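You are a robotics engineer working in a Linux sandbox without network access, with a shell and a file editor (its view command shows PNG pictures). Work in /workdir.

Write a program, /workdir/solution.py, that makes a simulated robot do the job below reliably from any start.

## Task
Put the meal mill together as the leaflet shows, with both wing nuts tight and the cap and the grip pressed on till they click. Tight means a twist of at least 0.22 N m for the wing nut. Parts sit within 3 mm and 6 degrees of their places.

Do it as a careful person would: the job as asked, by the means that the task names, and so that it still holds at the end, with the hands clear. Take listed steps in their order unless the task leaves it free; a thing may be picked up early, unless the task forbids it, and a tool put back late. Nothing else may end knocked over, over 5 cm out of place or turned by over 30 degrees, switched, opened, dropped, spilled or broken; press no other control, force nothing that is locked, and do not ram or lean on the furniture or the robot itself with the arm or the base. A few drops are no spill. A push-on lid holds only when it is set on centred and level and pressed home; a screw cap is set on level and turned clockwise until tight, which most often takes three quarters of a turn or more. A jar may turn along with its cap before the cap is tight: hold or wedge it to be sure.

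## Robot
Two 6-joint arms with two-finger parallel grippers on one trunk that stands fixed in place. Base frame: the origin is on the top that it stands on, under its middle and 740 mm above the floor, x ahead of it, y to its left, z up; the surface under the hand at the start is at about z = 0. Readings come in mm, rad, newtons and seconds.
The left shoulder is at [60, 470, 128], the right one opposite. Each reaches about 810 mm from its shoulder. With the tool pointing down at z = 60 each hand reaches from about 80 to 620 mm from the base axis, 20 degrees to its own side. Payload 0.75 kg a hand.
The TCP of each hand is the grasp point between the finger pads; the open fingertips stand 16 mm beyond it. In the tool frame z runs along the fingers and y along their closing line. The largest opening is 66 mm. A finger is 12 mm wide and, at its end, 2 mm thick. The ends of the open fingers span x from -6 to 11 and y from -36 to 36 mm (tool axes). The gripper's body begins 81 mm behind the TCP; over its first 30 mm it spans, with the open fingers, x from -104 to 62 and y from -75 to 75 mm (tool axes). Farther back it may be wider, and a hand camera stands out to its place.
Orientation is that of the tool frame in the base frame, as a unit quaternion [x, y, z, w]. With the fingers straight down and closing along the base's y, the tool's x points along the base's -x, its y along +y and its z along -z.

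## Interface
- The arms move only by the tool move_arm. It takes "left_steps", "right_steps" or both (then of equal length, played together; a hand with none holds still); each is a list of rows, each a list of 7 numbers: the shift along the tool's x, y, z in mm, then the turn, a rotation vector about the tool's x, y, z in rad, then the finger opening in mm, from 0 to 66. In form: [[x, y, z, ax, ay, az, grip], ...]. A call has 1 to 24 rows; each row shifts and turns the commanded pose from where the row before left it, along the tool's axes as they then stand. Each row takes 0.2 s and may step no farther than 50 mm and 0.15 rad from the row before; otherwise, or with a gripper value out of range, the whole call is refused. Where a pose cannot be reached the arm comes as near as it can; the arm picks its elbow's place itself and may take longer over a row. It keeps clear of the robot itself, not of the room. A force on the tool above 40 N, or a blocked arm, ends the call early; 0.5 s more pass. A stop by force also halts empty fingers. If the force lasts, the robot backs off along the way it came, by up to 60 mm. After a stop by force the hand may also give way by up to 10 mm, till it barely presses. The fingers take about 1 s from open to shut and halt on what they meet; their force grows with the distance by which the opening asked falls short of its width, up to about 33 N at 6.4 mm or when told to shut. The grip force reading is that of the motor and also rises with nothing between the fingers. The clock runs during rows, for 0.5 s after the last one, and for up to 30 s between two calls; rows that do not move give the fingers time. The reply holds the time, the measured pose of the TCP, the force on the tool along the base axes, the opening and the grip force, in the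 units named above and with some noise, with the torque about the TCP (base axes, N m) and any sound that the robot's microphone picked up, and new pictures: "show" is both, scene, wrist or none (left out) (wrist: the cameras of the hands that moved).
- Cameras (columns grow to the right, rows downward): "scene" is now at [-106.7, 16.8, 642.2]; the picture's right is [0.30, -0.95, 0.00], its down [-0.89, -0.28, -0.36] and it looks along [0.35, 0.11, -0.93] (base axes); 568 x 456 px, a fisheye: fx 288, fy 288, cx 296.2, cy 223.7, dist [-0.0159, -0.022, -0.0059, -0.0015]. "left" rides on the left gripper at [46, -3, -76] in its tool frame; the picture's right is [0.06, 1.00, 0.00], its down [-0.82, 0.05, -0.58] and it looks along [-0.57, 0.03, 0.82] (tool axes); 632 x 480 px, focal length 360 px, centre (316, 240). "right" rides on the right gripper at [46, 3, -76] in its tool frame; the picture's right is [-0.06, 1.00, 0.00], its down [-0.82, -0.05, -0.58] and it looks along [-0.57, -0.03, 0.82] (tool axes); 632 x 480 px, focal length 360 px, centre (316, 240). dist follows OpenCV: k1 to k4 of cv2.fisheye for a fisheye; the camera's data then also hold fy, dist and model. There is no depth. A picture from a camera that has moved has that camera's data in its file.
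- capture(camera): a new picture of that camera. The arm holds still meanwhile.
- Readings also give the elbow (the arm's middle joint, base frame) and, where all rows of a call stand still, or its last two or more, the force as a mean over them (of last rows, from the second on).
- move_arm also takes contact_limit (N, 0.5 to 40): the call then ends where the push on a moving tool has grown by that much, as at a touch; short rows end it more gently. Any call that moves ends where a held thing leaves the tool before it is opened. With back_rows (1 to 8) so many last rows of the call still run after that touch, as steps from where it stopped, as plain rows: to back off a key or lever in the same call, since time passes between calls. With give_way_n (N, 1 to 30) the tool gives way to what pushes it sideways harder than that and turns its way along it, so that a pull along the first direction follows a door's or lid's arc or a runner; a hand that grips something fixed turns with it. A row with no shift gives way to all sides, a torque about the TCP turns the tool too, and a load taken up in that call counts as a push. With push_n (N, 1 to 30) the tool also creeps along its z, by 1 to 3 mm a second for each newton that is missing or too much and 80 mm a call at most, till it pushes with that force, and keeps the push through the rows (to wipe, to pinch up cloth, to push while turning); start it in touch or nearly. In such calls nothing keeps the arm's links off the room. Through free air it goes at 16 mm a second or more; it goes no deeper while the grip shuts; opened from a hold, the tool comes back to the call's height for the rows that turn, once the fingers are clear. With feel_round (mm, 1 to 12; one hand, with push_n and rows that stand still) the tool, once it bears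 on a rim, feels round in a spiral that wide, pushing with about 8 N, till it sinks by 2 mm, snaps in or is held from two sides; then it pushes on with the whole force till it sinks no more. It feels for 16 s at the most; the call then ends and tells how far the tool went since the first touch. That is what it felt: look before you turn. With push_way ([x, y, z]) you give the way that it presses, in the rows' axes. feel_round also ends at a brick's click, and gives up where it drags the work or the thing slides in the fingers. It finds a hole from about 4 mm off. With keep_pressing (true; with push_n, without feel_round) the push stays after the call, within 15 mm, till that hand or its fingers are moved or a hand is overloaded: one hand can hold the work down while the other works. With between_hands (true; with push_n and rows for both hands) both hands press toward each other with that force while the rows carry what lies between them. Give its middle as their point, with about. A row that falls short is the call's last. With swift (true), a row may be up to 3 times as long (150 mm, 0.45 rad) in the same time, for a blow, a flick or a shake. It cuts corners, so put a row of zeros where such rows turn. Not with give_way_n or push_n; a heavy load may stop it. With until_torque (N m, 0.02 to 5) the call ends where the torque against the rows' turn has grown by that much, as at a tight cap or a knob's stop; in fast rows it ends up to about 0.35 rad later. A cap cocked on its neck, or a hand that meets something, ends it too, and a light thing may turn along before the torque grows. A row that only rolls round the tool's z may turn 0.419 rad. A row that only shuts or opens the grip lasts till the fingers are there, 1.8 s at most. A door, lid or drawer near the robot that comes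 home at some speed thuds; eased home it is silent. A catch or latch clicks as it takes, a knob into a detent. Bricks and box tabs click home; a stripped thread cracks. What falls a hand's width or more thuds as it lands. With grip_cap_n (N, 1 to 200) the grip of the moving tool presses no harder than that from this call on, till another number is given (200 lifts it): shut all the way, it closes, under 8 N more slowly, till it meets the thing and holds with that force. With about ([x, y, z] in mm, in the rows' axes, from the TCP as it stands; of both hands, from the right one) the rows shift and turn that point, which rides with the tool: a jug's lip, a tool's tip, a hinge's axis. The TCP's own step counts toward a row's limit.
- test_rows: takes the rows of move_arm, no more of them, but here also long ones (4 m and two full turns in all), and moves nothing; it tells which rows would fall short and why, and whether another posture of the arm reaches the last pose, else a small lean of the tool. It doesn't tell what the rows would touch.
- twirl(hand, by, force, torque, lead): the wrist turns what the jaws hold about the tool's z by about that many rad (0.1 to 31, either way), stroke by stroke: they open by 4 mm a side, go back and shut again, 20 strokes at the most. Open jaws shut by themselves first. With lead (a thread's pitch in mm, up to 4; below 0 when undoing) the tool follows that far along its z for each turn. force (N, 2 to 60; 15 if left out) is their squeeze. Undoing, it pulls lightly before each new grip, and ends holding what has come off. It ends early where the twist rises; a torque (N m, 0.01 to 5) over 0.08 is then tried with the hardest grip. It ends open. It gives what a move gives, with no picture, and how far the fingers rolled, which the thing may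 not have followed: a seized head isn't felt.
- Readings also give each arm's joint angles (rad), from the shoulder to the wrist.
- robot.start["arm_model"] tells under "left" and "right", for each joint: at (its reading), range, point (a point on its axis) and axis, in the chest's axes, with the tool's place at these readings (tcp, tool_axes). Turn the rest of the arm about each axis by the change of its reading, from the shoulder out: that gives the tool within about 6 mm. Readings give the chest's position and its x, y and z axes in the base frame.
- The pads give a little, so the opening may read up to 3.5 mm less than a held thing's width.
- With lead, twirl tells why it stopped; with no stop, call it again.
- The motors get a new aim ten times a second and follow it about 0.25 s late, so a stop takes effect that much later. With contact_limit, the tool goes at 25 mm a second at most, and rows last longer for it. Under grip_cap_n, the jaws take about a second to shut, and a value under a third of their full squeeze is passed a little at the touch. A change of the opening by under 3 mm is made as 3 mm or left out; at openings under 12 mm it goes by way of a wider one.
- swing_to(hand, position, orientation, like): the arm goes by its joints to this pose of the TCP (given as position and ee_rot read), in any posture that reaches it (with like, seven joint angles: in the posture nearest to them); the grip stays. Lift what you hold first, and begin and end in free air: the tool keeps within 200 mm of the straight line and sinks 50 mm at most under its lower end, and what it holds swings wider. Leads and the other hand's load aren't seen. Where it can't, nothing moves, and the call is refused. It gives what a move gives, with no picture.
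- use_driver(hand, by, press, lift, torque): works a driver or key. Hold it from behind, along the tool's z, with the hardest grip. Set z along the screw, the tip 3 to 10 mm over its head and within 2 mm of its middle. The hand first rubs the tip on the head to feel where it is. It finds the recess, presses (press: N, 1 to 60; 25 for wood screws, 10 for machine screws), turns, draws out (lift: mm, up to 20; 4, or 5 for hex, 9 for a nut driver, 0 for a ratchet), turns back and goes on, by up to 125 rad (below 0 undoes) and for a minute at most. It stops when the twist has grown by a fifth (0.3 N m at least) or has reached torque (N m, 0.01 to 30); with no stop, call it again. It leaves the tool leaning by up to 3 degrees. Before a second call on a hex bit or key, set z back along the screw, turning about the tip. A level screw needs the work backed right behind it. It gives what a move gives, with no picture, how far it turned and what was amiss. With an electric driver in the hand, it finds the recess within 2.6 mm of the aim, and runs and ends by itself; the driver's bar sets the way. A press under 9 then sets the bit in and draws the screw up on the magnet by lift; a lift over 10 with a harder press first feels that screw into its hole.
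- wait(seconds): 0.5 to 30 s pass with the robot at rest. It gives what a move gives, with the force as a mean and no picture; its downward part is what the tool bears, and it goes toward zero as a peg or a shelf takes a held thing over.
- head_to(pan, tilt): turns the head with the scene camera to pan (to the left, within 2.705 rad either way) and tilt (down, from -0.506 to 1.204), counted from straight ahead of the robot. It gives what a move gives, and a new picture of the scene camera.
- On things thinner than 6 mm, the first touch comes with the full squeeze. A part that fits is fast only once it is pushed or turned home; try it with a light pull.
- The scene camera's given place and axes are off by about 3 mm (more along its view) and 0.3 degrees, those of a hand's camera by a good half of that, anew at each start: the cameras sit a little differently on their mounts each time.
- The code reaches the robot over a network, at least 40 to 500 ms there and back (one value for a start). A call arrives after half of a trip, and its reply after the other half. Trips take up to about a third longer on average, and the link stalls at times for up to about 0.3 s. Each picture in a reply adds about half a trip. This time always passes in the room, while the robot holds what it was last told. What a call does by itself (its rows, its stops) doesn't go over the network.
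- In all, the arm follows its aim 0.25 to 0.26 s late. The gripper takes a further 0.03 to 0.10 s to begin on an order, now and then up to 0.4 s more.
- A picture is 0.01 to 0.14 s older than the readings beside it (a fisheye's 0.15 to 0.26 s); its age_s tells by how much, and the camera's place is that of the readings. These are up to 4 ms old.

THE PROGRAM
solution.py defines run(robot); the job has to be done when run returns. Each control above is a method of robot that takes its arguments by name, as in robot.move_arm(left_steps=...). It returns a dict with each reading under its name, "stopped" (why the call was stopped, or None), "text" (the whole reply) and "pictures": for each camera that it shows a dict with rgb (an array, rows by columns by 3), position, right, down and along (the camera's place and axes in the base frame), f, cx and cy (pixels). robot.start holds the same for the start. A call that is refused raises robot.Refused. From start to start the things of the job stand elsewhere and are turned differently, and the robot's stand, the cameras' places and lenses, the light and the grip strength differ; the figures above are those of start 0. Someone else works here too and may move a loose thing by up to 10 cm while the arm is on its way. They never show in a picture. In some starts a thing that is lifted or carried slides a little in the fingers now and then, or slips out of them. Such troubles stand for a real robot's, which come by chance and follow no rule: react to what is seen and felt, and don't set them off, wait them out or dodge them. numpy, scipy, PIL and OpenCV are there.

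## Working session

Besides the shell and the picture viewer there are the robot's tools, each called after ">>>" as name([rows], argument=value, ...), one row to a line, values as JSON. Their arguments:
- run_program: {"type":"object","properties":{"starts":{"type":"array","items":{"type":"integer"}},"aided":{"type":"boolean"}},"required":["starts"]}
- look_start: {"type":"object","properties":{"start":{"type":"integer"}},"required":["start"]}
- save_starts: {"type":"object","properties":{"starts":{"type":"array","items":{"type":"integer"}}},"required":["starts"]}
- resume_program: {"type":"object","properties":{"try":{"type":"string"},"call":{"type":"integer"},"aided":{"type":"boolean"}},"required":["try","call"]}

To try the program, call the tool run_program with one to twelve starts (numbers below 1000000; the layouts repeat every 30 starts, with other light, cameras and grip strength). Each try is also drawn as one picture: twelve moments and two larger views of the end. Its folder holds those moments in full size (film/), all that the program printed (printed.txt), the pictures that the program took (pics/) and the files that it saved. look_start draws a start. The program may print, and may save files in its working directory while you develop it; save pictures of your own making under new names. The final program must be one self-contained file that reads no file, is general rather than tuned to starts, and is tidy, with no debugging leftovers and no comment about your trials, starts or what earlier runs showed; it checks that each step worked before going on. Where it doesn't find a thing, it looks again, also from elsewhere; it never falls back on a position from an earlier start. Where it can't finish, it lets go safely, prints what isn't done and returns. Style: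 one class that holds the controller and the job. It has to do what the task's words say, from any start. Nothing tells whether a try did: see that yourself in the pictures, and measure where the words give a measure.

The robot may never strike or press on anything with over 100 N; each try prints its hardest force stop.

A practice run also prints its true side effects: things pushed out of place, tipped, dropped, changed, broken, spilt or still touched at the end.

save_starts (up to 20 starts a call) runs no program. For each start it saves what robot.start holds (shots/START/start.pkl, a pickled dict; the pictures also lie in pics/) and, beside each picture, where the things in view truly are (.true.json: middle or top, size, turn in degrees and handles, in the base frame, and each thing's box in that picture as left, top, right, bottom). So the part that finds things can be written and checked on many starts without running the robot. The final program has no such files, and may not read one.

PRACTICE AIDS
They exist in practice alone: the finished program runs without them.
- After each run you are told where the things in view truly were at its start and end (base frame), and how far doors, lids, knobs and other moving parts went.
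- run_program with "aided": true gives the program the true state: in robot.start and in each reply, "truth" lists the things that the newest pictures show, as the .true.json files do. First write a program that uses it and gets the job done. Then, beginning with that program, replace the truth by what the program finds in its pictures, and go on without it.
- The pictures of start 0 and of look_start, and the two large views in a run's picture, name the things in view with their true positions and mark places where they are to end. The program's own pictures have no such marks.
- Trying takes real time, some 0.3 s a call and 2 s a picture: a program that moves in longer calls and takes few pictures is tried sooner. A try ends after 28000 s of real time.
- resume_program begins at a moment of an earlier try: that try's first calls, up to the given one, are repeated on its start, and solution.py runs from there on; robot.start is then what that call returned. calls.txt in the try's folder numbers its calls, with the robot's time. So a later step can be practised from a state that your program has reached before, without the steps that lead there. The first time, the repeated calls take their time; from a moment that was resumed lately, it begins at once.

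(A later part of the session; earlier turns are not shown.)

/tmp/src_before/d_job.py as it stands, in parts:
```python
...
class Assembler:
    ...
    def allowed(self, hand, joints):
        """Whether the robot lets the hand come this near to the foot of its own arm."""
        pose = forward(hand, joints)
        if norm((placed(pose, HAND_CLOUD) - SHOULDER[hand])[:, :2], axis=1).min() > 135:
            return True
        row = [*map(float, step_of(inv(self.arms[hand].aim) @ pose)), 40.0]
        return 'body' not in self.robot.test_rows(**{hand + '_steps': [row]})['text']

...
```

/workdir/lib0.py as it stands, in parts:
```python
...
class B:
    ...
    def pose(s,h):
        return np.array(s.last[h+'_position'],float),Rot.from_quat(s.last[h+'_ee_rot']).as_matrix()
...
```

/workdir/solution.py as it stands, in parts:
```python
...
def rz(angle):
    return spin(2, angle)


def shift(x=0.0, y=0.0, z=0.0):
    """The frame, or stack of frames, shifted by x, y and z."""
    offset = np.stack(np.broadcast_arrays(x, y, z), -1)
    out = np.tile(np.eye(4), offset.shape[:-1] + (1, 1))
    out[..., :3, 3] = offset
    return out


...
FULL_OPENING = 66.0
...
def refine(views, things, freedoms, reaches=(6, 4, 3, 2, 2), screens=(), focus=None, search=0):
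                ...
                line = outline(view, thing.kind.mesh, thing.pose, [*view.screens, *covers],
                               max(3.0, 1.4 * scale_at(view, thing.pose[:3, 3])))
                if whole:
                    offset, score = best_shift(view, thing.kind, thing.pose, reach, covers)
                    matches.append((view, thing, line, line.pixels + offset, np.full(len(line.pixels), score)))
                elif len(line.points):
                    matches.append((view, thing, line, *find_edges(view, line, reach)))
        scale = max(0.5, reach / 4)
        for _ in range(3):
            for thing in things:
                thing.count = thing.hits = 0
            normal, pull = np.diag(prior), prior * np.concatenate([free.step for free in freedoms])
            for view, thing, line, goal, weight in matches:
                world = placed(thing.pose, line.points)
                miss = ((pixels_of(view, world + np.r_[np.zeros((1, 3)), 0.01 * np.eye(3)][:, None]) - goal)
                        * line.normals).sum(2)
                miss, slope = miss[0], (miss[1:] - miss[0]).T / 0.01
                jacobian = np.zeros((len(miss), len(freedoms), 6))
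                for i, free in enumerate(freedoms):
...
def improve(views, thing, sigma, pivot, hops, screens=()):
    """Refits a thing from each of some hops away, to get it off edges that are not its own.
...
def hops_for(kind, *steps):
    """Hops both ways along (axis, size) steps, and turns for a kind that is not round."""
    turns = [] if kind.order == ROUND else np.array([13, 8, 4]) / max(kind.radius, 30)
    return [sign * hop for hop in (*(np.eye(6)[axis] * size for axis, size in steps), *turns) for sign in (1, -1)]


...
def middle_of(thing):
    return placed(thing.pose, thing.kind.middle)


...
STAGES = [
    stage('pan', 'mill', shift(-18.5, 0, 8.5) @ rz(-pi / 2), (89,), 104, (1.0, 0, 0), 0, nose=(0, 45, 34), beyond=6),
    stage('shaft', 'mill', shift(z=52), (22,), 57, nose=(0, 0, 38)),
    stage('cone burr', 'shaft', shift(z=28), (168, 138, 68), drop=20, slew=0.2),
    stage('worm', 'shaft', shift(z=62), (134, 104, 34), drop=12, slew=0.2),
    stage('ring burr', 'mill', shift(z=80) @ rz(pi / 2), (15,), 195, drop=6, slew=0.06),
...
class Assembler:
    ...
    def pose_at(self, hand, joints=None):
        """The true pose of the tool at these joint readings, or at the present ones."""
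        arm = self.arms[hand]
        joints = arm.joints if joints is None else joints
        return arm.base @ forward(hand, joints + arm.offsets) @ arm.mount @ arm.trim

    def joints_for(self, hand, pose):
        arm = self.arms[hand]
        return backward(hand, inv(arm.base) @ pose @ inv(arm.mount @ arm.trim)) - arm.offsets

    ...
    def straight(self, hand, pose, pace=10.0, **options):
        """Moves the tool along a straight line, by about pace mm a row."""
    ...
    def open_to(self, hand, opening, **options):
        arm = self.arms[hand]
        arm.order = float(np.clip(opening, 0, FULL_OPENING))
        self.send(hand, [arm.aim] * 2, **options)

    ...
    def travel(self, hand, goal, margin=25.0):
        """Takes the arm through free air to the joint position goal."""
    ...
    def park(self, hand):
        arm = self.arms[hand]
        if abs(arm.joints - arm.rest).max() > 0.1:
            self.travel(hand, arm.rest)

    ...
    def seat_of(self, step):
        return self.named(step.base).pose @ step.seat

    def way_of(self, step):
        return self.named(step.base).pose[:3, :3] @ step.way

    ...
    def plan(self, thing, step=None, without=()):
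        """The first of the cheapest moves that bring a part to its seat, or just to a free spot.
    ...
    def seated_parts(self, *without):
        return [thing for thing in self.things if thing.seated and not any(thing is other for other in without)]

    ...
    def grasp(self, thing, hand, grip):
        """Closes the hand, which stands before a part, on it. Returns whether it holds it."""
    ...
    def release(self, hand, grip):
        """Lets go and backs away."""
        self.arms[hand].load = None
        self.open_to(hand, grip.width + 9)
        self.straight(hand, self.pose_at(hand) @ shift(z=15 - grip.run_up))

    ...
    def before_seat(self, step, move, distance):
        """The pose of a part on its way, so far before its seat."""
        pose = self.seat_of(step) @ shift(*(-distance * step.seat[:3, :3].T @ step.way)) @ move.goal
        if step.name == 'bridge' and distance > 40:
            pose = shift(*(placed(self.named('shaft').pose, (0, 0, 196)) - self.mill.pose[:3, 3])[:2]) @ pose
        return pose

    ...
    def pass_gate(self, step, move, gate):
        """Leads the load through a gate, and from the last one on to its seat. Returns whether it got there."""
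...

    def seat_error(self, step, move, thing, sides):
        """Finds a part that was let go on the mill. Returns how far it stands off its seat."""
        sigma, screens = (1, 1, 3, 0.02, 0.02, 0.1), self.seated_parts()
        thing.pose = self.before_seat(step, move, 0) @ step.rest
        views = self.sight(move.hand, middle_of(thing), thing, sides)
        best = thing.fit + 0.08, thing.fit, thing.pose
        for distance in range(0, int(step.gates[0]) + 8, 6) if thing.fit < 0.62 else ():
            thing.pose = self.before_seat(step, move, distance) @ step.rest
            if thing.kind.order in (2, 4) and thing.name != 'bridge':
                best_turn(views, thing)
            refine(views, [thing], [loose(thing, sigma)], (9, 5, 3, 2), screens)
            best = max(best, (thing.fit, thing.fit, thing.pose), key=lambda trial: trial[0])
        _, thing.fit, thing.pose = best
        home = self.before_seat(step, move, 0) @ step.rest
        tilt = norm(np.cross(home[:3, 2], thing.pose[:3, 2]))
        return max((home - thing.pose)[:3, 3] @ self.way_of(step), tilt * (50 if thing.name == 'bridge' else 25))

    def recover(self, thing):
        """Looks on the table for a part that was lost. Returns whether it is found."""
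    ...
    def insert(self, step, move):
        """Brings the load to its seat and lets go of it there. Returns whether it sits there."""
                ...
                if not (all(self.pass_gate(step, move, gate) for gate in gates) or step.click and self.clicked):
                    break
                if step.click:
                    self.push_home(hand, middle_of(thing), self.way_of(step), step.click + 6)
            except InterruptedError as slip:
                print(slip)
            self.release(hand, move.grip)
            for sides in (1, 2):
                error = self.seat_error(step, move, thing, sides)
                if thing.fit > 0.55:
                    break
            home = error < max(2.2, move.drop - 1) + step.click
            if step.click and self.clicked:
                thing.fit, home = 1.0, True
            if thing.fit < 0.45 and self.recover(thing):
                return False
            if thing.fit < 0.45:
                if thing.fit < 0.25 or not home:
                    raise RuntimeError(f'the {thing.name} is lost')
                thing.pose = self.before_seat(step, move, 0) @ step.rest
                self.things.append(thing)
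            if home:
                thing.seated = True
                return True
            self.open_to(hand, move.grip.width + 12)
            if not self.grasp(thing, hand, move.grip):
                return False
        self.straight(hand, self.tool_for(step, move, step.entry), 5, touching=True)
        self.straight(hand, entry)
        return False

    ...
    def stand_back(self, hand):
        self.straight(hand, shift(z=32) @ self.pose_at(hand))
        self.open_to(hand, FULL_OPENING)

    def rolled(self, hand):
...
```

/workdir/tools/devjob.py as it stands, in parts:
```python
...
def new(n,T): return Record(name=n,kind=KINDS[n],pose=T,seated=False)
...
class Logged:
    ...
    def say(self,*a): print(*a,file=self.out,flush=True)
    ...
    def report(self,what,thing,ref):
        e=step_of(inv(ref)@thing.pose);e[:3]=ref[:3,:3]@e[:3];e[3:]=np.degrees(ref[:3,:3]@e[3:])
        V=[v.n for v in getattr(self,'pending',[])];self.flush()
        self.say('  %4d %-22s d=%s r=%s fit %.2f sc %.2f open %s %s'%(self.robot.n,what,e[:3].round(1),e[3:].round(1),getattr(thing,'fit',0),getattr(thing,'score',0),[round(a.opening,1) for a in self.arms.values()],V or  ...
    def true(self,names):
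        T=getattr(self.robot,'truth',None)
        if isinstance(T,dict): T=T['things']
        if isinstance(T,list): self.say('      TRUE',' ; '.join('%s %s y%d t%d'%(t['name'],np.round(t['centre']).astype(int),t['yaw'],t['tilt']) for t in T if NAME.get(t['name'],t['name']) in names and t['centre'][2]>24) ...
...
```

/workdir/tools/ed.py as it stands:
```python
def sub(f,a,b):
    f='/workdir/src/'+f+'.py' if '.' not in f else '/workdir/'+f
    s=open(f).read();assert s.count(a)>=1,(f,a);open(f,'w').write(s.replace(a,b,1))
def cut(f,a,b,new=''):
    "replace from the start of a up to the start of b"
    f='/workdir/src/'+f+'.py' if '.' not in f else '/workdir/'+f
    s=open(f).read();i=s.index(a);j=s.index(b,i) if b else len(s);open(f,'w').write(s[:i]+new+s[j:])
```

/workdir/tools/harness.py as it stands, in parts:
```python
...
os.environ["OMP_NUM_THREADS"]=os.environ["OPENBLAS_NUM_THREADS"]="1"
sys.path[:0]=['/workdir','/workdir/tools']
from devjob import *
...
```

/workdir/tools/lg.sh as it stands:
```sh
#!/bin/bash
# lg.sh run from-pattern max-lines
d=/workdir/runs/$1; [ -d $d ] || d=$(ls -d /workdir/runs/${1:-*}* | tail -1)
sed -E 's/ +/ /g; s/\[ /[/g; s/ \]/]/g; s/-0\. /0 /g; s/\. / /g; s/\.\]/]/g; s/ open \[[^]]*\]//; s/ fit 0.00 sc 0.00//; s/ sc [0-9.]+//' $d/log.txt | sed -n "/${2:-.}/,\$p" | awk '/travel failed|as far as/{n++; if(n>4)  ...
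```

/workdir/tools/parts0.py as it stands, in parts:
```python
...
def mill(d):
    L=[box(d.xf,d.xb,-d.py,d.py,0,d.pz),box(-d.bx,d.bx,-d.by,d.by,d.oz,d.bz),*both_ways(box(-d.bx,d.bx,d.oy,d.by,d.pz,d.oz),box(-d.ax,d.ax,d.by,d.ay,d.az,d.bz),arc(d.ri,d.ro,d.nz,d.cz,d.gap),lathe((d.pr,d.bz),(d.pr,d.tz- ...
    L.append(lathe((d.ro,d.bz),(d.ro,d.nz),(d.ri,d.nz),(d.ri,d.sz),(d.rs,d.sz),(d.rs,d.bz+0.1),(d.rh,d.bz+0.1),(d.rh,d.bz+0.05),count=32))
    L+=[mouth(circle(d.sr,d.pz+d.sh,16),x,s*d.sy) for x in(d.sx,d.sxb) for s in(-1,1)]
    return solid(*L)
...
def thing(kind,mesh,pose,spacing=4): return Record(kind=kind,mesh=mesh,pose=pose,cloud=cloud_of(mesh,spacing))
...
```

View /workdir/view/a.png

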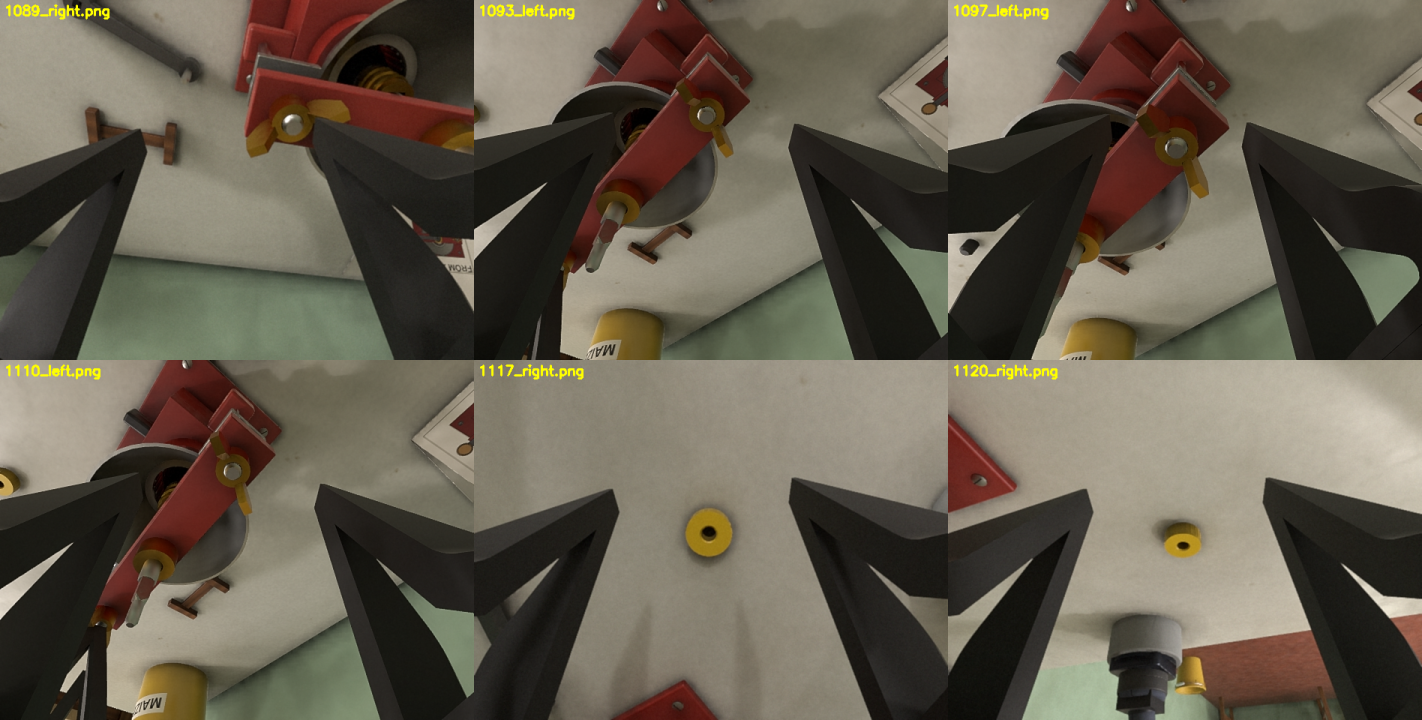

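```bash
cd /workdir; python - <<'E'
import sys
sys.path.insert(0,'/workdir/tools')
from ed import *
sub('g_work','''    def seat_error(self, step, move, thing, sides):
        """Finds a part that was let go on the mill. Returns how far it stands off its seat."""
        sigma, screens = (1, 1, 3, 0.02, 0.02, 0.1), self.seated_parts()
        thing.pose = self.before_seat(step, move, 0) @ step.rest
''','''    def seat_error(self, step, move, thing, sides, allowed=0.0):
        """Finds a part that was let go on the mill. Returns how far it is cocked, or stands higher than allowed."""
        sigma, screens = (1, 1, 3, 0.02, 0.02, 0.1), self.seated_parts()
        thing.pose = self.before_seat(step, move, 0) @ step.rest
''')
sub('g_work','''        home = self.before_seat(step, move, 0) @ step.rest
        self.report('let go', thing, home)
        tilt = norm(np.cross(home[:3, 2], thing.pose[:3, 2]))
        return max((home - thing.pose)[:3, 3] @ self.way_of(step), tilt * (50 if thing.name == 'bridge' else 25))
''','''        if thing.fit < 0.45:
            cocked = Record(kind=thing.kind, pose=self.before_seat(step, move, 3) @ step.rest)
            improve(views, cocked, (1.5, 1.5, 3, 0.1, 0.1, 0.1), shift(*middle_of(cocked)),
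                    hops_for(thing.kind, (2, 3), (3, 0.1), (4, 0.1)), screens)
            if cocked.fit > 0.55:
                thing.fit, thing.pose = cocked.fit, cocked.pose
        home = self.before_seat(step, move, 0) @ step.rest
        self.report('let go', thing, home)
        tilt = norm(np.cross(home[:3, 2], thing.pose[:3, 2])) * (50 if thing.name == 'bridge' else 25)
        return max((home - thing.pose)[:3, 3] @ self.way_of(step) - allowed, tilt)
''')
sub('g_work','''                error = self.seat_error(step, move, thing, sides)
                if thing.fit > 0.55:
                    break
            home = error < max(2.2, move.drop - 1) + step.click
''','''                error = self.seat_error(step, move, thing, sides, max(0, move.drop - 3.2))
                if thing.fit > 0.55:
                    break
            home = error < 2.2 + step.click
''')
sub('g_work','''        self.straight(hand, shift(z=32) @ self.pose_at(hand))
        self.open_to(hand, FULL_OPENING)
''','''        """Lifts the hand clear of the work and opens it."""
        goal = shift(z=32) @ self.pose_at(hand)
        self.straight(hand, goal)
        self.open_to(hand, FULL_OPENING)
        if (goal - self.pose_at(hand))[2, 3] > 7:
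            self.straight(hand, goal)
''')
sub('d_job','''        if abs(arm.joints - arm.rest).max() > 0.1:
            self.travel(hand, arm.rest)''','''        for _ in range(3):
            if abs(arm.joints - arm.rest).max() < 0.1 or self.travel(hand, arm.rest):
                break''')
E
python tools/build.py | grep -v lathe
cat > ex/ring.py <<'E'
names=[st.name for st in STAGES[:5]]
a.things=[t for t in a.things if t.name not in names]
for st,yaw in zip(STAGES[:4],(0,0,0,pi/2)):
    t=new(st.name,a.seat_of(st)@rz(yaw));t.seated=t.sure=True;a.things.append(t)
st=STAGES[4];ring=new('ring burr',shift(218,-415,0)@rz(radians(64)));ring.sure=True;a.things.append(ring)
m=a.plan(ring,st);hand=m.hand;arm=a.arms[hand];arm.move=m;m.origin=ring.pose
ring.pose=a.before_seat(st,m,m.drop);a.open_to(hand,66)
tool=ring.pose@m.grip.pose
a.say('travel',a.travel(hand,a.joints_for(hand,tool@shift(z=15-m.grip.run_up))))
arm.later=[tool@shift(z=-b) for b in (0,40)]
for k in range(3):
    for sides in (1,2):
        err=a.seat_error(st,m,ring,sides,max(0,m.drop-3.2))
        if ring.fit>0.55: break
    a.say('ERROR',err,ring.fit);a.true(('ring burr',))
    if err<2.2: break
    a.open_to(hand,m.grip.width+12);a.say('grasp',a.grasp(ring,hand,m.grip));a.true(('ring burr',))
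    a.say('gate',a.pass_gate(st,m,st.gates[-1]));a.release(hand,m.grip)
ring.seated=True
E
echo '{"fresh":1,"no_room":1,"pre":"ex/ring.py","last":0}' > cfg.json; cp tools/harness.py solution.py
```

```text
unused globals ['run']
no such attribute set() never used {'run', '__init__'}
lines 2639 long []
```

>>> resume_program(try="053_start215", call=464, aided=true)

```text
start 215: the program ran to its end; ended at 1433 s after 134 calls; force stops 1, the hardest at 40 N; side effects: none; picture: runs/054_start215/film.png
truly, at the start (base frame, mm): meal pan middle [377.0, -481.0, 17.0], turned -36.0 degrees; mill shaft middle [153.0, 145.0, 104.0], turned -91.0 degrees; cone burr middle [130.0, -198.0, 17.0], turned -18.0 degrees; ring burr middle [218.0, -415.0, 14.0], turned 64.0 degrees; feed worm middle [532.0, -208.0, 16.0], turned 155.0 degrees; hopper middle [396.0, 183.0, 33.0], turned -90.0 degrees; spacer middle [279.0, 413.0, 10.0], turned -15.0 degrees; spacer middle [184.0, 259.0, 10.0], turned 150.0 degrees; bridge middle [451.0, -249.0, 17.0], turned -101.0 degrees; bush middle [463.0, -107.0, 11.0], turned 133.0 degrees; setting ring middle [302.0, -245.0, 7.0], turned 63.0 degrees; crank middle [607.0, -118.0, 23.0], turned -120.0 degrees; wing nut middle [300.0, 369.0, 8.0], turned 5.0 degrees; wing nut middle [231.0, 31.0, 8.0], turned -139.0 degrees; crank grip middle [373.0, 383.0, 15.0], turned -156.0 degrees; shaft cap middle [150.0, -66.0, 10.0], turned 115.0 degrees
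truly, at the end (base frame, mm): meal pan middle [320.0, -31.0, 25.0], turned -88.0 degrees; mill shaft middle [340.0, -30.0, 150.0], turned -1.0 degrees; cone burr middle [340.0, -30.0, 97.0], turned 0.0 degrees; ring burr middle [340.0, -29.0, 94.0], turned -90.0 degrees; feed worm middle [340.0, -30.0, 130.0], turned 92.0 degrees; hopper middle [396.0, 183.0, 33.0], turned -90.0 degrees; spacer middle [279.0, 413.0, 10.0], turned -15.0 degrees; spacer middle [184.0, 259.0, 10.0], turned 150.0 degrees; bridge middle [451.0, -249.0, 17.0], turned -101.0 degrees; bush middle [463.0, -107.0, 11.0], turned 133.0 degrees; setting ring middle [302.0, -245.0, 7.0], turned 63.0 degrees; crank middle [607.0, -118.0, 23.0], turned -120.0 degrees; wing nut middle [300.0, 369.0, 8.0], turned 5.0 degrees; wing nut middle [231.0, 31.0, 8.0], turned -139.0 degrees; crank grip middle [373.0, 383.0, 15.0], turned -156.0 degrees; shaft cap middle [260.0, 149.0, 10.0], turned -83.0 degrees
```

```bash
cd /workdir; cp build/solution_053.py solution.py; ls runs | tail -2; W=200 tools/lg.sh 054 . 70
```

```text
053_start223
054_start215
misfit 18 [0.49 0.42 0.46 0.36 0.4 0.21] views 28
 SEARCH None True
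 got [] missing []
FOUND bad ['pan off 279 tilt 0/0', 'shaft off 679 tilt 91/0 sc 0.23', 'cone burr off 466 tilt 104/0 sc 0.35', 'ring burr off 572 tilt 0/0 sc 0.17', 'worm off 354 tilt 90/0 sc 0.21', 'spacer off 180 ti
CHECKPOINT found call 109 real 298 (robot 214) clock 1371
 plan ring burr right pitch 54 final True moves 1 drop 6 to [0 0 0] 0.8s
travel True
 views [(-3, 1)] shaft lean [0 0.1] yaw 88 trim [0.6 -1.2 -1.2]
 113 let go d=[0.2 -0.5 2.7] r=[-3.8 5.1 -0.1] fit 0.71 [113]
ERROR 2.751244516469406 0.70933455
 TRUE ring burr [341 -29 98] y-89 t7
 118 grasp d=[-1.7 3 1.1] r=[0.2 -0.4 0.3] 
grasp True
 TRUE ring burr [340 -29 97] y-89 t6
 views [(-3, 6)] shaft lean [0 0] yaw 1 trim [0.7 -1.2 -1.8]
 120 sighted d=[-1 -0.4 -16.6] r=[-4 4 1] fit 0.55 [120]
 122 settled d=[-0.7 -0.1 -16.2] r=[-2.4 0.8 0.6] fit 0.55 
 views [(-3, 3)] shaft lean [0 0.1] yaw 1 trim [0.5 -1.1 -1.7]
 123 sighted d=[-0.4 -0.3 -16.8] r=[-3.8 0.8 0.2] fit 0.59 [123]
 [124 move_arm] stopped in row 4 (right hand): the force on the tool passed its limit at 40 N (the readings are from after the stop); the commanded pose is now the measured one 
 125 settled d=[0.1 0.1 -16.5] r=[-2.9 0.3 1.2] fit 0.59 
 127 hold moved 0.6 d=[-0.3 -0.3 -0.4] r=[-0.8 1 -0.4] fit 0.68 [127]
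 127 gate 15/0 short -3.8 d=[0.7 0.3 -12.8] r=[-2.6 -0.9 1.4] fit 0.68 
gate True
 views [(-3, 1)] shaft lean [0 0] yaw 5 trim [0.7 -1.2 -1.1]
 130 let go d=[0.3 0.5 -0.9] r=[0 -0.6 -0.5] fit 0.72 [130]
ERROR 0.24824576800863132 0.71510196
 TRUE ring burr [340 -29 94] y-90 t0
CHECKPOINT 0 call 130 real 352 (robot 258) clock 1422
CHECKPOINT end call 133 real 359 (robot 265) clock 1433
```

```bash
cd /workdir; python tools/build.py | grep -v lathe; cp build/solution.py solution.py; cp build/solution.py build/solution_055.py; rm -rf build/src_055; cp -r src build/src_055; python -c "import solution"; grep -n "report(\|peek(\|open(\|pickle\|truth" solution.py; diff build/solution_053.py solution.py; ls runs | tail -2; df -h . | tail -1
```

```text
unused globals ['run']
no such attribute set() never used {'run', '__init__'}
lines 2639 long []
433,435c433,437
<         [*pinches(38, [(0, 0, 17), (0, 0, 21)], 14, STEEP_PITCHES, range(0, 90, 15)),
<          *pinches(37, [(0, 0, 19)], 8, STEEP_PITCHES, range(0, 90, 15), 2.0),
<          *pinches(35, [(0, 0, 23)], 8, (-48, 58), range(0, 90, 15), 3.0),
---
>         # Its wall slopes more towards the top, so a low grip is the safest.
>         [*pinches(39, [(0, 0, 17)], 14, STEEP_PITCHES, range(0, 90, 15)),
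>          *pinches(38, [(0, 0, 21)], 14, STEEP_PITCHES, range(0, 90, 15), 3.0),
>          *pinches(37, [(0, 0, 19)], 8, STEEP_PITCHES, range(0, 90, 15), 4.0),
>          *pinches(35, [(0, 0, 23)], 8, (-48, 58), range(0, 90, 15), 5.0),
1258,1259c1260,1262
<         if abs(arm.joints - arm.rest).max() > 0.1:
<             self.travel(hand, arm.rest)
---
>         for _ in range(3):
>             if abs(arm.joints - arm.rest).max() < 0.1 or self.travel(hand, arm.rest):
>                 break
2204,2205c2207,2208
<     def seat_error(self, step, move, thing, sides):
<         """Finds a part that was let go on the mill. Returns how far it stands off its seat."""
---
>     def seat_error(self, step, move, thing, sides, allowed=0.0):
>         """Finds a part that was let go on the mill. Returns how far it is cocked, or stands higher than allowed."""
2216a2220,2225
>         if thing.fit < 0.45:
>             cocked = Record(kind=thing.kind, pose=self.before_seat(step, move, 3) @ step.rest)
>             improve(views, cocked, (1.5, 1.5, 3, 0.1, 0.1, 0.1), shift(*middle_of(cocked)),
>                     hops_for(thing.kind, (2, 3), (3, 0.1), (4, 0.1)), screens)
>             if cocked.fit > 0.55:
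>                 thing.fit, thing.pose = cocked.fit, cocked.pose
2218,2219c2227,2228
<         tilt = norm(np.cross(home[:3, 2], thing.pose[:3, 2]))
<         return max((home - thing.pose)[:3, 3] @ self.way_of(step), tilt * (50 if thing.name == 'bridge' else 25))
---
>         tilt = norm(np.cross(home[:3, 2], thing.pose[:3, 2])) * (50 if thing.name == 'bridge' else 25)
>         return max((home - thing.pose)[:3, 3] @ self.way_of(step) - allowed, tilt)
2257c2266
<                 error = self.seat_error(step, move, thing, sides)
---
>                 error = self.seat_error(step, move, thing, sides, max(0, move.drop - 3.2))
2260c2269
<             home = error < max(2.2, move.drop - 1) + step.click
---
>             home = error < 2.2 + step.click
2312c2321,2323
<         self.straight(hand, shift(z=32) @ self.pose_at(hand))
---
>         """Lifts the hand clear of the work and opens it."""
>         goal = shift(z=32) @ self.pose_at(hand)
>         self.straight(hand, goal)
2313a2325,2326
>         if (goal - self.pose_at(hand))[2, 3] > 7:
>             self.straight(hand, goal)
053_start223
054_start215
/dev/vda        252G   14G   68G  17% /
```

>>> run_program(starts=[224,225,226,227,228,229,230,231,232,233], aided=false)

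```text
start 224: the program ran to its end; ended at 2898 s after 1304 calls; force stops 0; side effects: none; picture: runs/055_start224/film.png
truly, at the start (base frame, mm): meal pan middle [167.0, 11.0, 17.0], turned 93.0 degrees; mill shaft middle [275.0, 176.0, 104.0], turned -98.0 degrees; cone burr middle [199.0, -203.0, 17.0], turned 113.0 degrees; ring burr middle [195.0, -323.0, 14.0], turned 105.0 degrees; feed worm middle [348.0, -170.0, 16.0], turned 25.0 degrees; hopper middle [415.0, 191.0, 33.0], turned -102.0 degrees; spacer middle [339.0, 379.0, 10.0], turned -50.0 degrees; spacer middle [150.0, 145.0, 10.0], turned 17.0 degrees; bridge middle [435.0, -241.0, 17.0], turned -109.0 degrees; bush middle [218.0, 149.0, 11.0], turned 64.0 degrees; setting ring middle [282.0, -190.0, 7.0], turned 106.0 degrees; crank middle [493.0, -44.0, 23.0], turned 45.0 degrees; wing nut middle [347.0, 328.0, 8.0], turned 28.0 degrees; wing nut middle [148.0, 335.0, 8.0], turned -155.0 degrees; crank grip middle [148.0, 204.0, 15.0], turned -170.0 degrees; shaft cap middle [370.0, -403.0, 10.0], turned -139.0 degrees
truly, at the end (base frame, mm): meal pan middle [321.0, -29.0, 25.0], turned -91.0 degrees; mill shaft middle [340.0, -30.0, 150.0], turned -179.0 degrees; ring burr middle [340.0, -30.0, 94.0], turned -91.0 degrees; feed worm middle [340.0, -30.0, 130.0], turned -89.0 degrees; hopper middle [341.0, -30.0, 132.0], turned -90.0 degrees; spacer middle [341.0, 44.0, 175.0], turned 80.0 degrees; spacer middle [340.0, -104.0, 175.0], turned -125.0 degrees; bridge middle [341.0, -29.0, 190.0], turned 90.0 degrees; bush middle [340.0, -30.0, 196.0], turned 58.0 degrees; setting ring middle [340.0, -30.0, 214.0], turned 34.0 degrees; crank middle [341.0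, -86.0, 238.0], turned -89.0 degrees; wing nut middle [340.0, 44.0, 205.0], turned -40.0 degrees; wing nut middle [340.0, -104.0, 205.0], turned -22.0 degrees; crank grip middle [341.0, -144.0, 254.0], turned 130.0 degrees; shaft cap middle [341.0, -31.0, 247.0], turned -109.0 degrees; peg board middle [255.0, 300.0, 10.0], turned -90.0 degrees
the wing nut has slipped out of the left hand
The meal mill is put together.

start 225: the program ran to its end; ended at 2709 s after 1176 calls; force stops 0; side effects: quern crank is still touched; picture: runs/055_start225/film.png
truly, at the start (base frame, mm): meal pan middle [204.0, -87.0, 17.0], turned 80.0 degrees; mill shaft middle [231.0, 296.0, 104.0], turned -81.0 degrees; cone burr middle [358.0, -172.0, 17.0], turned 92.0 degrees; ring burr middle [169.0, 59.0, 14.0], turned 176.0 degrees; feed worm middle [242.0, -190.0, 16.0], turned -128.0 degrees; hopper middle [412.0, 300.0, 33.0], turned -78.0 degrees; spacer middle [150.0, 178.0, 10.0], turned -160.0 degrees; spacer middle [277.0, 179.0, 10.0], turned 62.0 degrees; bridge middle [452.0, -75.0, 17.0], turned -94.0 degrees; bush middle [177.0, 128.0, 11.0], turned 106.0 degrees; setting ring middle [433.0, -397.0, 7.0], turned 49.0 degrees; crank middle [161.0, -329.0, 23.0], turned 179.0 degrees; wing nut middle [159.0, 338.0, 8.0], turned 97.0 degrees; wing nut middle [224.0, 512.0, 8.0], turned 41.0 degrees; crank grip middle [377.0, 505.0, 15.0], turned 110.0 degrees; peg board middle [255.0, 400.0, 10.0], turned -90.0 degrees
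truly, at the end (base frame, mm): meal pan middle [322.0, 69.0, 25.0], turned -90.0 degrees; mill shaft middle [340.0, 70.0, 150.0], turned -5.0 degrees; ring burr middle [340.0, 70.0, 94.0], turned -90.0 degrees; feed worm middle [340.0, 70.0, 130.0], turned -94.0 degrees; hopper middle [340.0, 71.0, 132.0], turned 90.0 degrees; bridge middle [340.0, 70.0, 190.0], turned -90.0 degrees; setting ring middle [340.0, 70.0, 214.0], turned 74.0 degrees; crank middle [516.0, 745.0, 507.0], turned 7.0 degrees; wing nut middle [340.0, -4.0, 205.0], turned 3.0 degrees; wing nut middle [340.0, 144.0, 205.0], turned 84.0 degrees; crank grip middle [377.0, 505.0, 15.0], turned 110.0 degrees; maize tin middle [610.0, -400.0, 88.0], turned -102.0 degrees
Stopped: there is no way to put the crank down. Not done: crank, grip, cap.

start 226: the program ran to its end; ended at 3638 s after 1504 calls; force stops 0; side effects: none; picture: runs/055_start226/film.png
truly, at the start (base frame, mm): meal pan middle [365.0, -468.0, 17.0], turned 116.0 degrees; mill shaft middle [283.0, 198.0, 104.0], turned -78.0 degrees; cone burr middle [312.0, -233.0, 17.0], turned -59.0 degrees; ring burr middle [177.0, -197.0, 14.0], turned -79.0 degrees; feed worm middle [360.0, -322.0, 16.0], turned 134.0 degrees; hopper middle [421.0, 107.0, 33.0], turned 89.0 degrees; spacer middle [273.0, 426.0, 10.0], turned 93.0 degrees; spacer middle [305.0, 377.0, 10.0], turned 48.0 degrees; bridge middle [449.0, -204.0, 17.0], turned -94.0 degrees; bush middle [448.0, 337.0, 11.0], turned -64.0 degrees; setting ring middle [211.0, -273.0, 7.0], turned 108.0 degrees; crank middle [194.0, 20.0, 23.0], turned 112.0 degrees; wing nut middle [286.0, 81.0, 8.0], turned 175.0 degrees; wing nut middle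 [379.0, 382.0, 8.0], turned -91.0 degrees; crank grip middle [140.0, 291.0, 15.0], turned -10.0 degrees; shaft cap middle [512.0, -197.0, 10.0], turned 29.0 degrees
truly, at the end (base frame, mm): meal pan middle [322.0, -28.0, 25.0], turned -90.0 degrees; mill shaft middle [339.0, -31.0, 150.0], turned 180.0 degrees; ring burr middle [340.0, -30.0, 94.0], turned 91.0 degrees; feed worm middle [340.0, -31.0, 130.0], turned 179.0 degrees; hopper middle [341.0, -29.0, 132.0], turned 90.0 degrees; spacer middle [340.0, 44.0, 175.0], turned -25.0 degrees; spacer middle [341.0, -104.0, 175.0], turned 164.0 degrees; bridge middle [340.0, -30.0, 190.0], turned -89.0 degrees; bush middle [339.0, -31.0, 196.0], turned -155.0 degrees; setting ring middle [339.0, -32.0, 214.0], turned -123.0 degrees; crank middle [339.0, -88.0, 238.0], turned -90.0 degrees; wing nut middle [340.0, -104.0, 205.0], turned -8.0 degrees; wing nut middle [340.0, 44.0, 205.0], turned 70.0 degrees; crank grip middle [339.0, -146.0, 254.0], turned 150.0 degrees; shaft cap middle [339.0, -32.0, 247.0], turned -49.0 degrees; peg board middle [255.0, 300.0, 10.0], turned -90.0 degrees
the wing nut has slipped out of the left hand
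the wing nut has slipped out of the left hand
The meal mill is put together.

start 227: the program ran to its end; ended at 3526 s after 1446 calls; force stops 0; side effects: none; picture: runs/055_start227/film.png
truly, at the start (base frame, mm): meal pan middle [139.0, -33.0, 17.0], turned 3.0 degrees; mill shaft middle [248.0, 177.0, 104.0], turned -94.0 degrees; cone burr middle [320.0, -169.0, 17.0], turned 90.0 degrees; ring burr middle [57.0, -275.0, 14.0], turned -167.0 degrees; feed worm middle [219.0, -265.0, 16.0], turned 163.0 degrees; hopper middle [533.0, 1.0, 33.0], turned 124.0 degrees; spacer middle [319.0, 310.0, 10.0], turned -8.0 degrees; bridge middle [533.0, -241.0, 17.0], turned -112.0 degrees; bush middle [343.0, 191.0, 11.0], turned 117.0 degrees; setting ring middle [229.0, -326.0, 7.0], turned -83.0 degrees; crank middle [437.0, -334.0, 23.0], turned -105.0 degrees; wing nut middle [434.0, 165.0, 8.0], turned 155.0 degrees; wing nut middle [170.0, 355.0, 8.0], turned -149.0 degrees; crank grip middle [161.0, 259.0, 15.0], turned 109.0 degrees; shaft cap middle [364.0, -315.0, 10.0], turned -73.0 degrees; shaft block middle [246.0, 147.0, 13.0], turned -94.0 degrees
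truly, at the end (base frame, mm): meal pan middle [322.0, -29.0, 25.0], turned -90.0 degrees; mill shaft middle [341.0, -31.0, 150.0], turned 179.0 degrees; ring burr middle [340.0, -30.0, 94.0], turned -90.0 degrees; feed worm middle [341.0, -31.0, 130.0], turned -179.0 degrees; hopper middle [340.0, -30.0, 132.0], turned 90.0 degrees; spacer middle [341.0, -104.0, 175.0], turned 143.0 degrees; bridge middle [341.0, -30.0, 190.0], turned -90.0 degrees; bush middle [342.0, -31.0, 196.0], turned 155.0 degrees; setting ring middle [342.0, -31.0, 214.0], turned 61.0 degrees; crank middle [342.0, -87.0, 238.0], turned -91.0 degrees; wing nut middle [340.0, 44.0, 205.0], turned -10.0 degrees; wing nut middle [340.0, -104.0, 205.0], turned -1.0 degrees; crank grip middle [341.0, -145.0, 254.0], turned 115.0 degrees; shaft cap middle [342.0, -31.0, 247.0], turned 47.0 degrees; peg board middle [258.0, 317.0, 10.0], turned -88.0 degrees; leaflet middle [589.0, 362.0, 133.0], turned -95.0 degrees
The meal mill is put together.

start 228: the program ran to its end; ended at 3459 s after 1427 calls; force stops 0; side effects: none; picture: runs/055_start228/film.png
truly, at the start (base frame, mm): meal pan middle [380.0, -139.0, 17.0], turned -69.0 degrees; mill shaft middle [166.0, 269.0, 104.0], turned -94.0 degrees; cone burr middle [150.0, -87.0, 17.0], turned 174.0 degrees; ring burr middle [257.0, -405.0, 14.0], turned -93.0 degrees; feed worm middle [449.0, 129.0, 16.0], turned -39.0 degrees; hopper middle [395.0, 304.0, 33.0], turned -83.0 degrees; spacer middle [268.0, 319.0, 8.0], turned -148.0 degrees; spacer middle [434.0, 430.0, 10.0], turned 23.0 degrees; bridge middle [574.0, -27.0, 17.0], turned -64.0 degrees; bush middle [182.0, 350.0, 11.0], turned -149.0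 degrees; setting ring middle [70.0, -224.0, 7.0], turned -149.0 degrees; crank middle [184.0, 102.0, 23.0], turned 172.0 degrees; wing nut middle [275.0, 449.0, 8.0], turned 89.0 degrees; wing nut middle [385.0, 531.0, 8.0], turned 92.0 degrees; crank grip middle [233.0, 514.0, 15.0], turned -145.0 degrees; shaft cap middle [76.0, -8.0, 10.0], turned 17.0 degrees
truly, at the end (base frame, mm): meal pan middle [321.0, 70.0, 25.0], turned -90.0 degrees; mill shaft middle [340.0, 70.0, 150.0], turned 89.0 degrees; ring burr middle [341.0, 70.0, 94.0], turned -90.0 degrees; feed worm middle [340.0, 70.0, 130.0], turned 92.0 degrees; hopper middle [341.0, 71.0, 132.0], turned 90.0 degrees; spacer middle [340.0, -4.0, 175.0], turned -143.0 degrees; bridge middle [341.0, 71.0, 190.0], turned -90.0 degrees; bush middle [340.0, 71.0, 196.0], turned -22.0 degrees; setting ring middle [340.0, 71.0, 214.0], turned 95.0 degrees; crank middle [339.0, 14.0, 239.0], turned -91.0 degrees; wing nut middle [340.0, -4.0, 205.0], turned -30.0 degrees; wing nut middle [340.0, 144.0, 205.0], turned -6.0 degrees; crank grip middle [338.0, -43.0, 255.0], turned 90.0 degrees; shaft cap middle [340.0, 70.0, 247.0], turned -178.0 degrees; peg board middle [258.0, 383.0, 10.0], turned -89.0 degrees; shaft block middle [164.0, 240.0, 13.0], turned -94.0 degrees
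the wing nut has slipped out of the left hand
The meal mill is put together.

start 229: the program ran to its end; ended at 2907 s after 1279 calls; force stops 0; side effects: none; picture: runs/055_start229/film.png
truly, at the start (base frame, mm): meal pan middle [215.0, -222.0, 17.0], turned -179.0 degrees; mill shaft middle [165.0, -9.0, 104.0], turned -83.0 degrees; cone burr middle [216.0, -467.0, 17.0], turned -167.0 degrees; ring burr middle [310.0, -400.0, 14.0], turned -111.0 degrees; feed worm middle [393.0, -243.0, 16.0], turned 101.0 degrees; hopper middle [382.0, 68.0, 33.0], turned 92.0 degrees; spacer middle [112.0, 202.0, 10.0], turned -132.0 degrees; bridge middle [521.0, -258.0, 17.0], turned -102.0 degrees; bush middle [420.0, -101.0, 11.0], turned 127.0 degrees; setting ring middle [514.0, -385.0, 7.0], turned 110.0 degrees; crank middle [309.0, -543.0, 23.0], turned -58.0 degrees; wing nut middle [124.0, 277.0, 8.0], turned -79.0 degrees; wing nut middle [353.0, 268.0, 8.0], turned -112.0 degrees; crank grip middle [450.0, 207.0, 15.0], turned 10.0 degrees; shaft cap middle [204.0, -323.0, 10.0], turned 52.0 degrees; bridge rest middle [521.0, -258.0, 6.0], turned -102.0 degrees
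truly, at the end (base frame, mm): meal pan middle [322.0, -129.0, 25.0], turned -90.0 degrees; mill shaft middle [340.0, -131.0, 150.0], turned 89.0 degrees; ring burr middle [340.0, -130.0, 94.0], turned -89.0 degrees; feed worm middle [340.0, -130.0, 130.0], turned -1.0 degrees; hopper middle [340.0, -130.0, 132.0], turned 90.0 degrees; spacer middle [340.0, -56.0, 175.0], turned -175.0 degrees; spacer middle [341.0, -204.0, 175.0], turned 42.0 degrees; bridge middle [341.0, -130.0, 190.0], turned -90.0 degrees; bush middle [340.0, -131.0, 196.0], turned 68.0 degrees; setting ring middle [340.0, -131.0, 214.0], turned -42.0 degrees; crank middle [339.0, -187.0, 238.0], turned -91.0 degrees; wing nut middle [340.0, -56.0, 205.0], turned -11.0 degrees; wing nut middle [340.0, -204.0, 205.0], turned -10.0 degrees; crank grip middle [339.0, -245.0, 254.0], turned -159.0 degrees; shaft cap middle [341.0, -132.0, 247.0], turned -155.0 degrees; peg board middle [172.0, 194.0, 10.0], turned -98.0 degrees
The meal mill is put together.

start 230: the program ran to its end; ended at 3013 s after 1292 calls; force stops 0; side effects: none; picture: runs/055_start230/film.png
truly, at the start (base frame, mm): meal pan middle [548.0, 30.0, 17.0], turned 70.0 degrees; mill shaft middle [157.0, 138.0, 104.0], turned -85.0 degrees; cone burr middle [224.0, -207.0, 17.0], turned -130.0 degrees; ring burr middle [290.0, -325.0, 14.0], turned -23.0 degrees; feed worm middle [385.0, -140.0, 16.0], turned -1.0 degrees; hopper middle [410.0, 236.0, 33.0], turned -94.0 degrees; spacer middle [452.0, 415.0, 10.0], turned -68.0 degrees; spacer middle [164.0, 231.0, 10.0], turned 122.0 degrees; bridge middle [480.0, -123.0, 17.0], turned -113.0 degrees; bush middle [198.0, -63.0, 11.0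], turned 29.0 degrees; setting ring middle [212.0, -407.0, 7.0], turned -176.0 degrees; crank middle [252.0, -124.0, 23.0], turned -166.0 degrees; wing nut middle [308.0, 341.0, 10.0], turned -67.0 degrees; wing nut middle [184.0, 405.0, 8.0], turned 102.0 degrees; crank grip middle [327.0, 484.0, 15.0], turned 70.0 degrees; shaft cap middle [358.0, -243.0, 10.0], turned -64.0 degrees
truly, at the end (base frame, mm): meal pan middle [322.0, 19.0, 25.0], turned -90.0 degrees; mill shaft middle [340.0, 20.0, 150.0], turned -1.0 degrees; ring burr middle [341.0, 20.0, 94.0], turned 90.0 degrees; feed worm middle [340.0, 20.0, 130.0], turned -96.0 degrees; hopper middle [340.0, 20.0, 132.0], turned -90.0 degrees; spacer middle [340.0, 94.0, 175.0], turned -23.0 degrees; spacer middle [340.0, -54.0, 175.0], turned 76.0 degrees; bridge middle [341.0, 20.0, 190.0], turned -90.0 degrees; bush middle [340.0, 20.0, 196.0], turned -32.0 degrees; setting ring middle [340.0, 19.0, 214.0], turned 154.0 degrees; crank middle [339.0, -37.0, 238.0], turned -91.0 degrees; wing nut middle [340.0, -54.0, 205.0], turned 5.0 degrees; wing nut middle [340.0, 94.0, 205.0], turned -19.0 degrees; crank grip middle [338.0, -95.0, 254.0], turned 103.0 degrees; shaft cap middle [340.0, 19.0, 247.0], turned -38.0 degrees; peg board middle [263.0, 282.0, 10.0], turned -83.0 degrees
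The meal mill is put together.

start 231: the program ran to its end; ended at 3778 s after 1851 calls; force stops 0; side effects: none; picture: runs/055_start231/film.png
truly, at the start (base frame, mm): meal pan middle [346.0, -299.0, 17.0], turned 168.0 degrees; mill shaft middle [136.0, 28.0, 104.0], turned -108.0 degrees; cone burr middle [147.0, -582.0, 17.0], turned 67.0 degrees; ring burr middle [105.0, -329.0, 14.0], turned 67.0 degrees; feed worm middle [161.0, -160.0, 16.0], turned -82.0 degrees; hopper middle [411.0, 63.0, 33.0], turned -89.0 degrees; spacer middle [406.0, 291.0, 10.0], turned -172.0 degrees; spacer middle [167.0, 289.0, 10.0], turned 0.0 degrees; bridge middle [538.0, -250.0, 17.0], turned -63.0 degrees; bush middle [211.0, -234.0, 11.0], turned -49.0 degrees; setting ring middle [653.0, -330.0, 7.0], turned 34.0 degrees; crank middle [424.0, -460.0, 23.0], turned -65.0 degrees; wing nut middle [154.0, 222.0, 8.0], turned 36.0 degrees; wing nut middle [455.0, 231.0, 8.0], turned 140.0 degrees; crank grip middle [310.0, 318.0, 15.0], turned 103.0 degrees; shaft cap middle [242.0, -512.0, 10.0], turned -48.0 degrees
truly, at the end (base frame, mm): meal pan middle [322.0, -129.0, 25.0], turned -90.0 degrees; mill shaft middle [340.0, -130.0, 150.0], turned 78.0 degrees; ring burr middle [340.0, -130.0, 94.0], turned 89.0 degrees; feed worm middle [340.0, -130.0, 130.0], turned 168.0 degrees; hopper middle [341.0, -129.0, 132.0], turned -90.0 degrees; spacer middle [340.0, -56.0, 175.0], turned 68.0 degrees; spacer middle [167.0, 289.0, 10.0], turned 0.0 degrees; bridge middle [538.0, -250.0, 17.0], turned -63.0 degrees; bush middle [211.0, -234.0, 11.0], turned -49.0 degrees; setting ring middle [653.0, -330.0, 7.0], turned 34.0 degrees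; crank middle [424.0, -460.0, 23.0], turned -65.0 degrees; wing nut middle [154.0, 222.0, 8.0], turned 36.0 degrees; wing nut middle [455.0, 231.0, 8.0], turned 140.0 degrees; crank grip middle [310.0, 318.0, 15.0], turned 103.0 degrees; shaft cap middle [420.0, -316.0, 10.0], turned -3.0 degrees; peg board middle [255.0, 200.0, 10.0], turned -90.0 degrees
Stopped: the spacer does not go into its place. Not done: spacer, bridge, bush, wing nut, wing nut, setting ring, crank, grip, cap.

start 232: the program ran to its end; ended at 2736 s after 1172 calls; force stops 0; side effects: none; picture: runs/055_start232/film.png
truly, at the start (base frame, mm): meal pan middle [293.0, -60.0, 17.0], turned 4.0 degrees; mill shaft middle [169.0, 331.0, 104.0], turned -81.0 degrees; cone burr middle [216.0, 76.0, 17.0], turned 91.0 degrees; ring burr middle [202.0, -183.0, 14.0], turned -62.0 degrees; feed worm middle [317.0, 48.0, 16.0], turned 63.0 degrees; hopper middle [578.0, 156.0, 33.0], turned -98.0 degrees; spacer middle [453.0, 565.0, 10.0], turned 54.0 degrees; spacer middle [310.0, 423.0, 10.0], turned -125.0 degrees; bridge middle [474.0, -59.0, 17.0], turned -82.0 degrees; bush middle [226.0, 285.0, 11.0], turned 159.0 degrees; setting ring middle [126.0, 100.0, 7.0], turned -106.0 degrees; crank middle [407.0, 355.0, 23.0], turned 47.0 degrees; wing nut middle [304.0, 590.0, 8.0], turned -134.0 degrees; wing nut middle [390.0, 450.0, 8.0], turned 83.0 degrees; peg board middle [255.0, 500.0, 10.0], turned -90.0 degrees; shaft block middle [173.0, 302.0, 13.0], turned -81.0 degrees
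truly, at the end (base frame, mm): meal pan middle [322.0, 169.0, 25.0], turned -90.0 degrees; mill shaft middle [340.0, 169.0, 150.0], turned 16.0 degrees; ring burr middle [340.0, 170.0, 94.0], turned 88.0 degrees; feed worm middle [340.0, 169.0, 130.0], turned 18.0 degrees; hopper middle [340.0, 169.0, 132.0], turned -90.0 degrees; bridge middle [341.0, 169.0, 190.0], turned -90.0 degrees; setting ring middle [341.0, 168.0, 214.0], turned -86.0 degrees; crank middle [357.0, 113.0, 237.0], turned -74.0 degrees; wing nut middle [340.0, 244.0, 205.0], turned -6.0 degrees; wing nut middle [340.0, 96.0, 205.0], turned -4.0 degrees; crank grip middle [373.0, 57.0, 253.0], turned 99.0 degrees; shaft cap middle [588.0, 22.0, 10.0], turned 44.0 degrees; peg board middle [255.0, 500.0, 10.0], turned -90.0 degrees; shaft block middle [173.0, 303.0, 13.0], turned -81.0 degrees; leaflet middle [599.0, 530.0, 133.0], turned -88.0 degrees
Stopped: the grip does not click. Not done: grip, cap.

start 233: the program ran to its end; ended at 2940 s after 1288 calls; force stops 0; side effects: none; picture: runs/055_start233/film.png
truly, at the start (base frame, mm): meal pan middle [310.0, -218.0, 17.0], turned -82.0 degrees; mill shaft middle [309.0, 194.0, 104.0], turned -113.0 degrees; cone burr middle [200.0, 48.0, 17.0], turned -118.0 degrees; ring burr middle [141.0, -43.0, 14.0], turned 148.0 degrees; feed worm middle [353.0, -394.0, 16.0], turned -97.0 degrees; hopper middle [538.0, -38.0, 33.0], turned -2.0 degrees; spacer middle [270.0, 71.0, 10.0], turned 51.0 degrees; spacer middle [386.0, 413.0, 10.0], turned -167.0 degrees; bridge middle [441.0, -292.0, 17.0], turned -64.0 degrees; bush middle [157.0, 297.0, 11.0], turned 122.0 degrees; setting ring middle [191.0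, -209.0, 7.0], turned -144.0 degrees; crank middle [179.0, -338.0, 23.0], turned 157.0 degrees; wing nut middle [450.0, 115.0, 8.0], turned 77.0 degrees; wing nut middle [382.0, 253.0, 8.0], turned -86.0 degrees; crank grip middle [222.0, 414.0, 15.0], turned -144.0 degrees; shaft cap middle [503.0, -145.0, 10.0], turned -105.0 degrees
truly, at the end (base frame, mm): meal pan middle [321.0, -30.0, 25.0], turned -90.0 degrees; mill shaft middle [340.0, -30.0, 150.0], turned 179.0 degrees; ring burr middle [340.0, -30.0, 94.0], turned -90.0 degrees; feed worm middle [340.0, -30.0, 130.0], turned 179.0 degrees; hopper middle [341.0, -30.0, 132.0], turned -90.0 degrees; spacer middle [341.0, 44.0, 175.0], turned 81.0 degrees; spacer middle [340.0, -104.0, 175.0], turned -126.0 degrees; bridge middle [341.0, -29.0, 190.0], turned 90.0 degrees; bush middle [340.0, -30.0, 196.0], turned -39.0 degrees; setting ring middle [340.0, -30.0, 214.0], turned -74.0 degrees; crank middle [339.0, -86.0, 239.0], turned -92.0 degrees; wing nut middle [340.0, -104.0, 205.0], turned 34.0 degrees; wing nut middle [340.0, 44.0, 205.0], turned -38.0 degrees; crank grip middle [338.0, -144.0, 255.0], turned 120.0 degrees; shaft cap middle [340.0, -30.0, 247.0], turned 136.0 degrees; peg board middle [255.0, 300.0, 10.0], turned -90.0 degrees
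the cone burr has slipped out of the left hand
The meal mill is put together.
```

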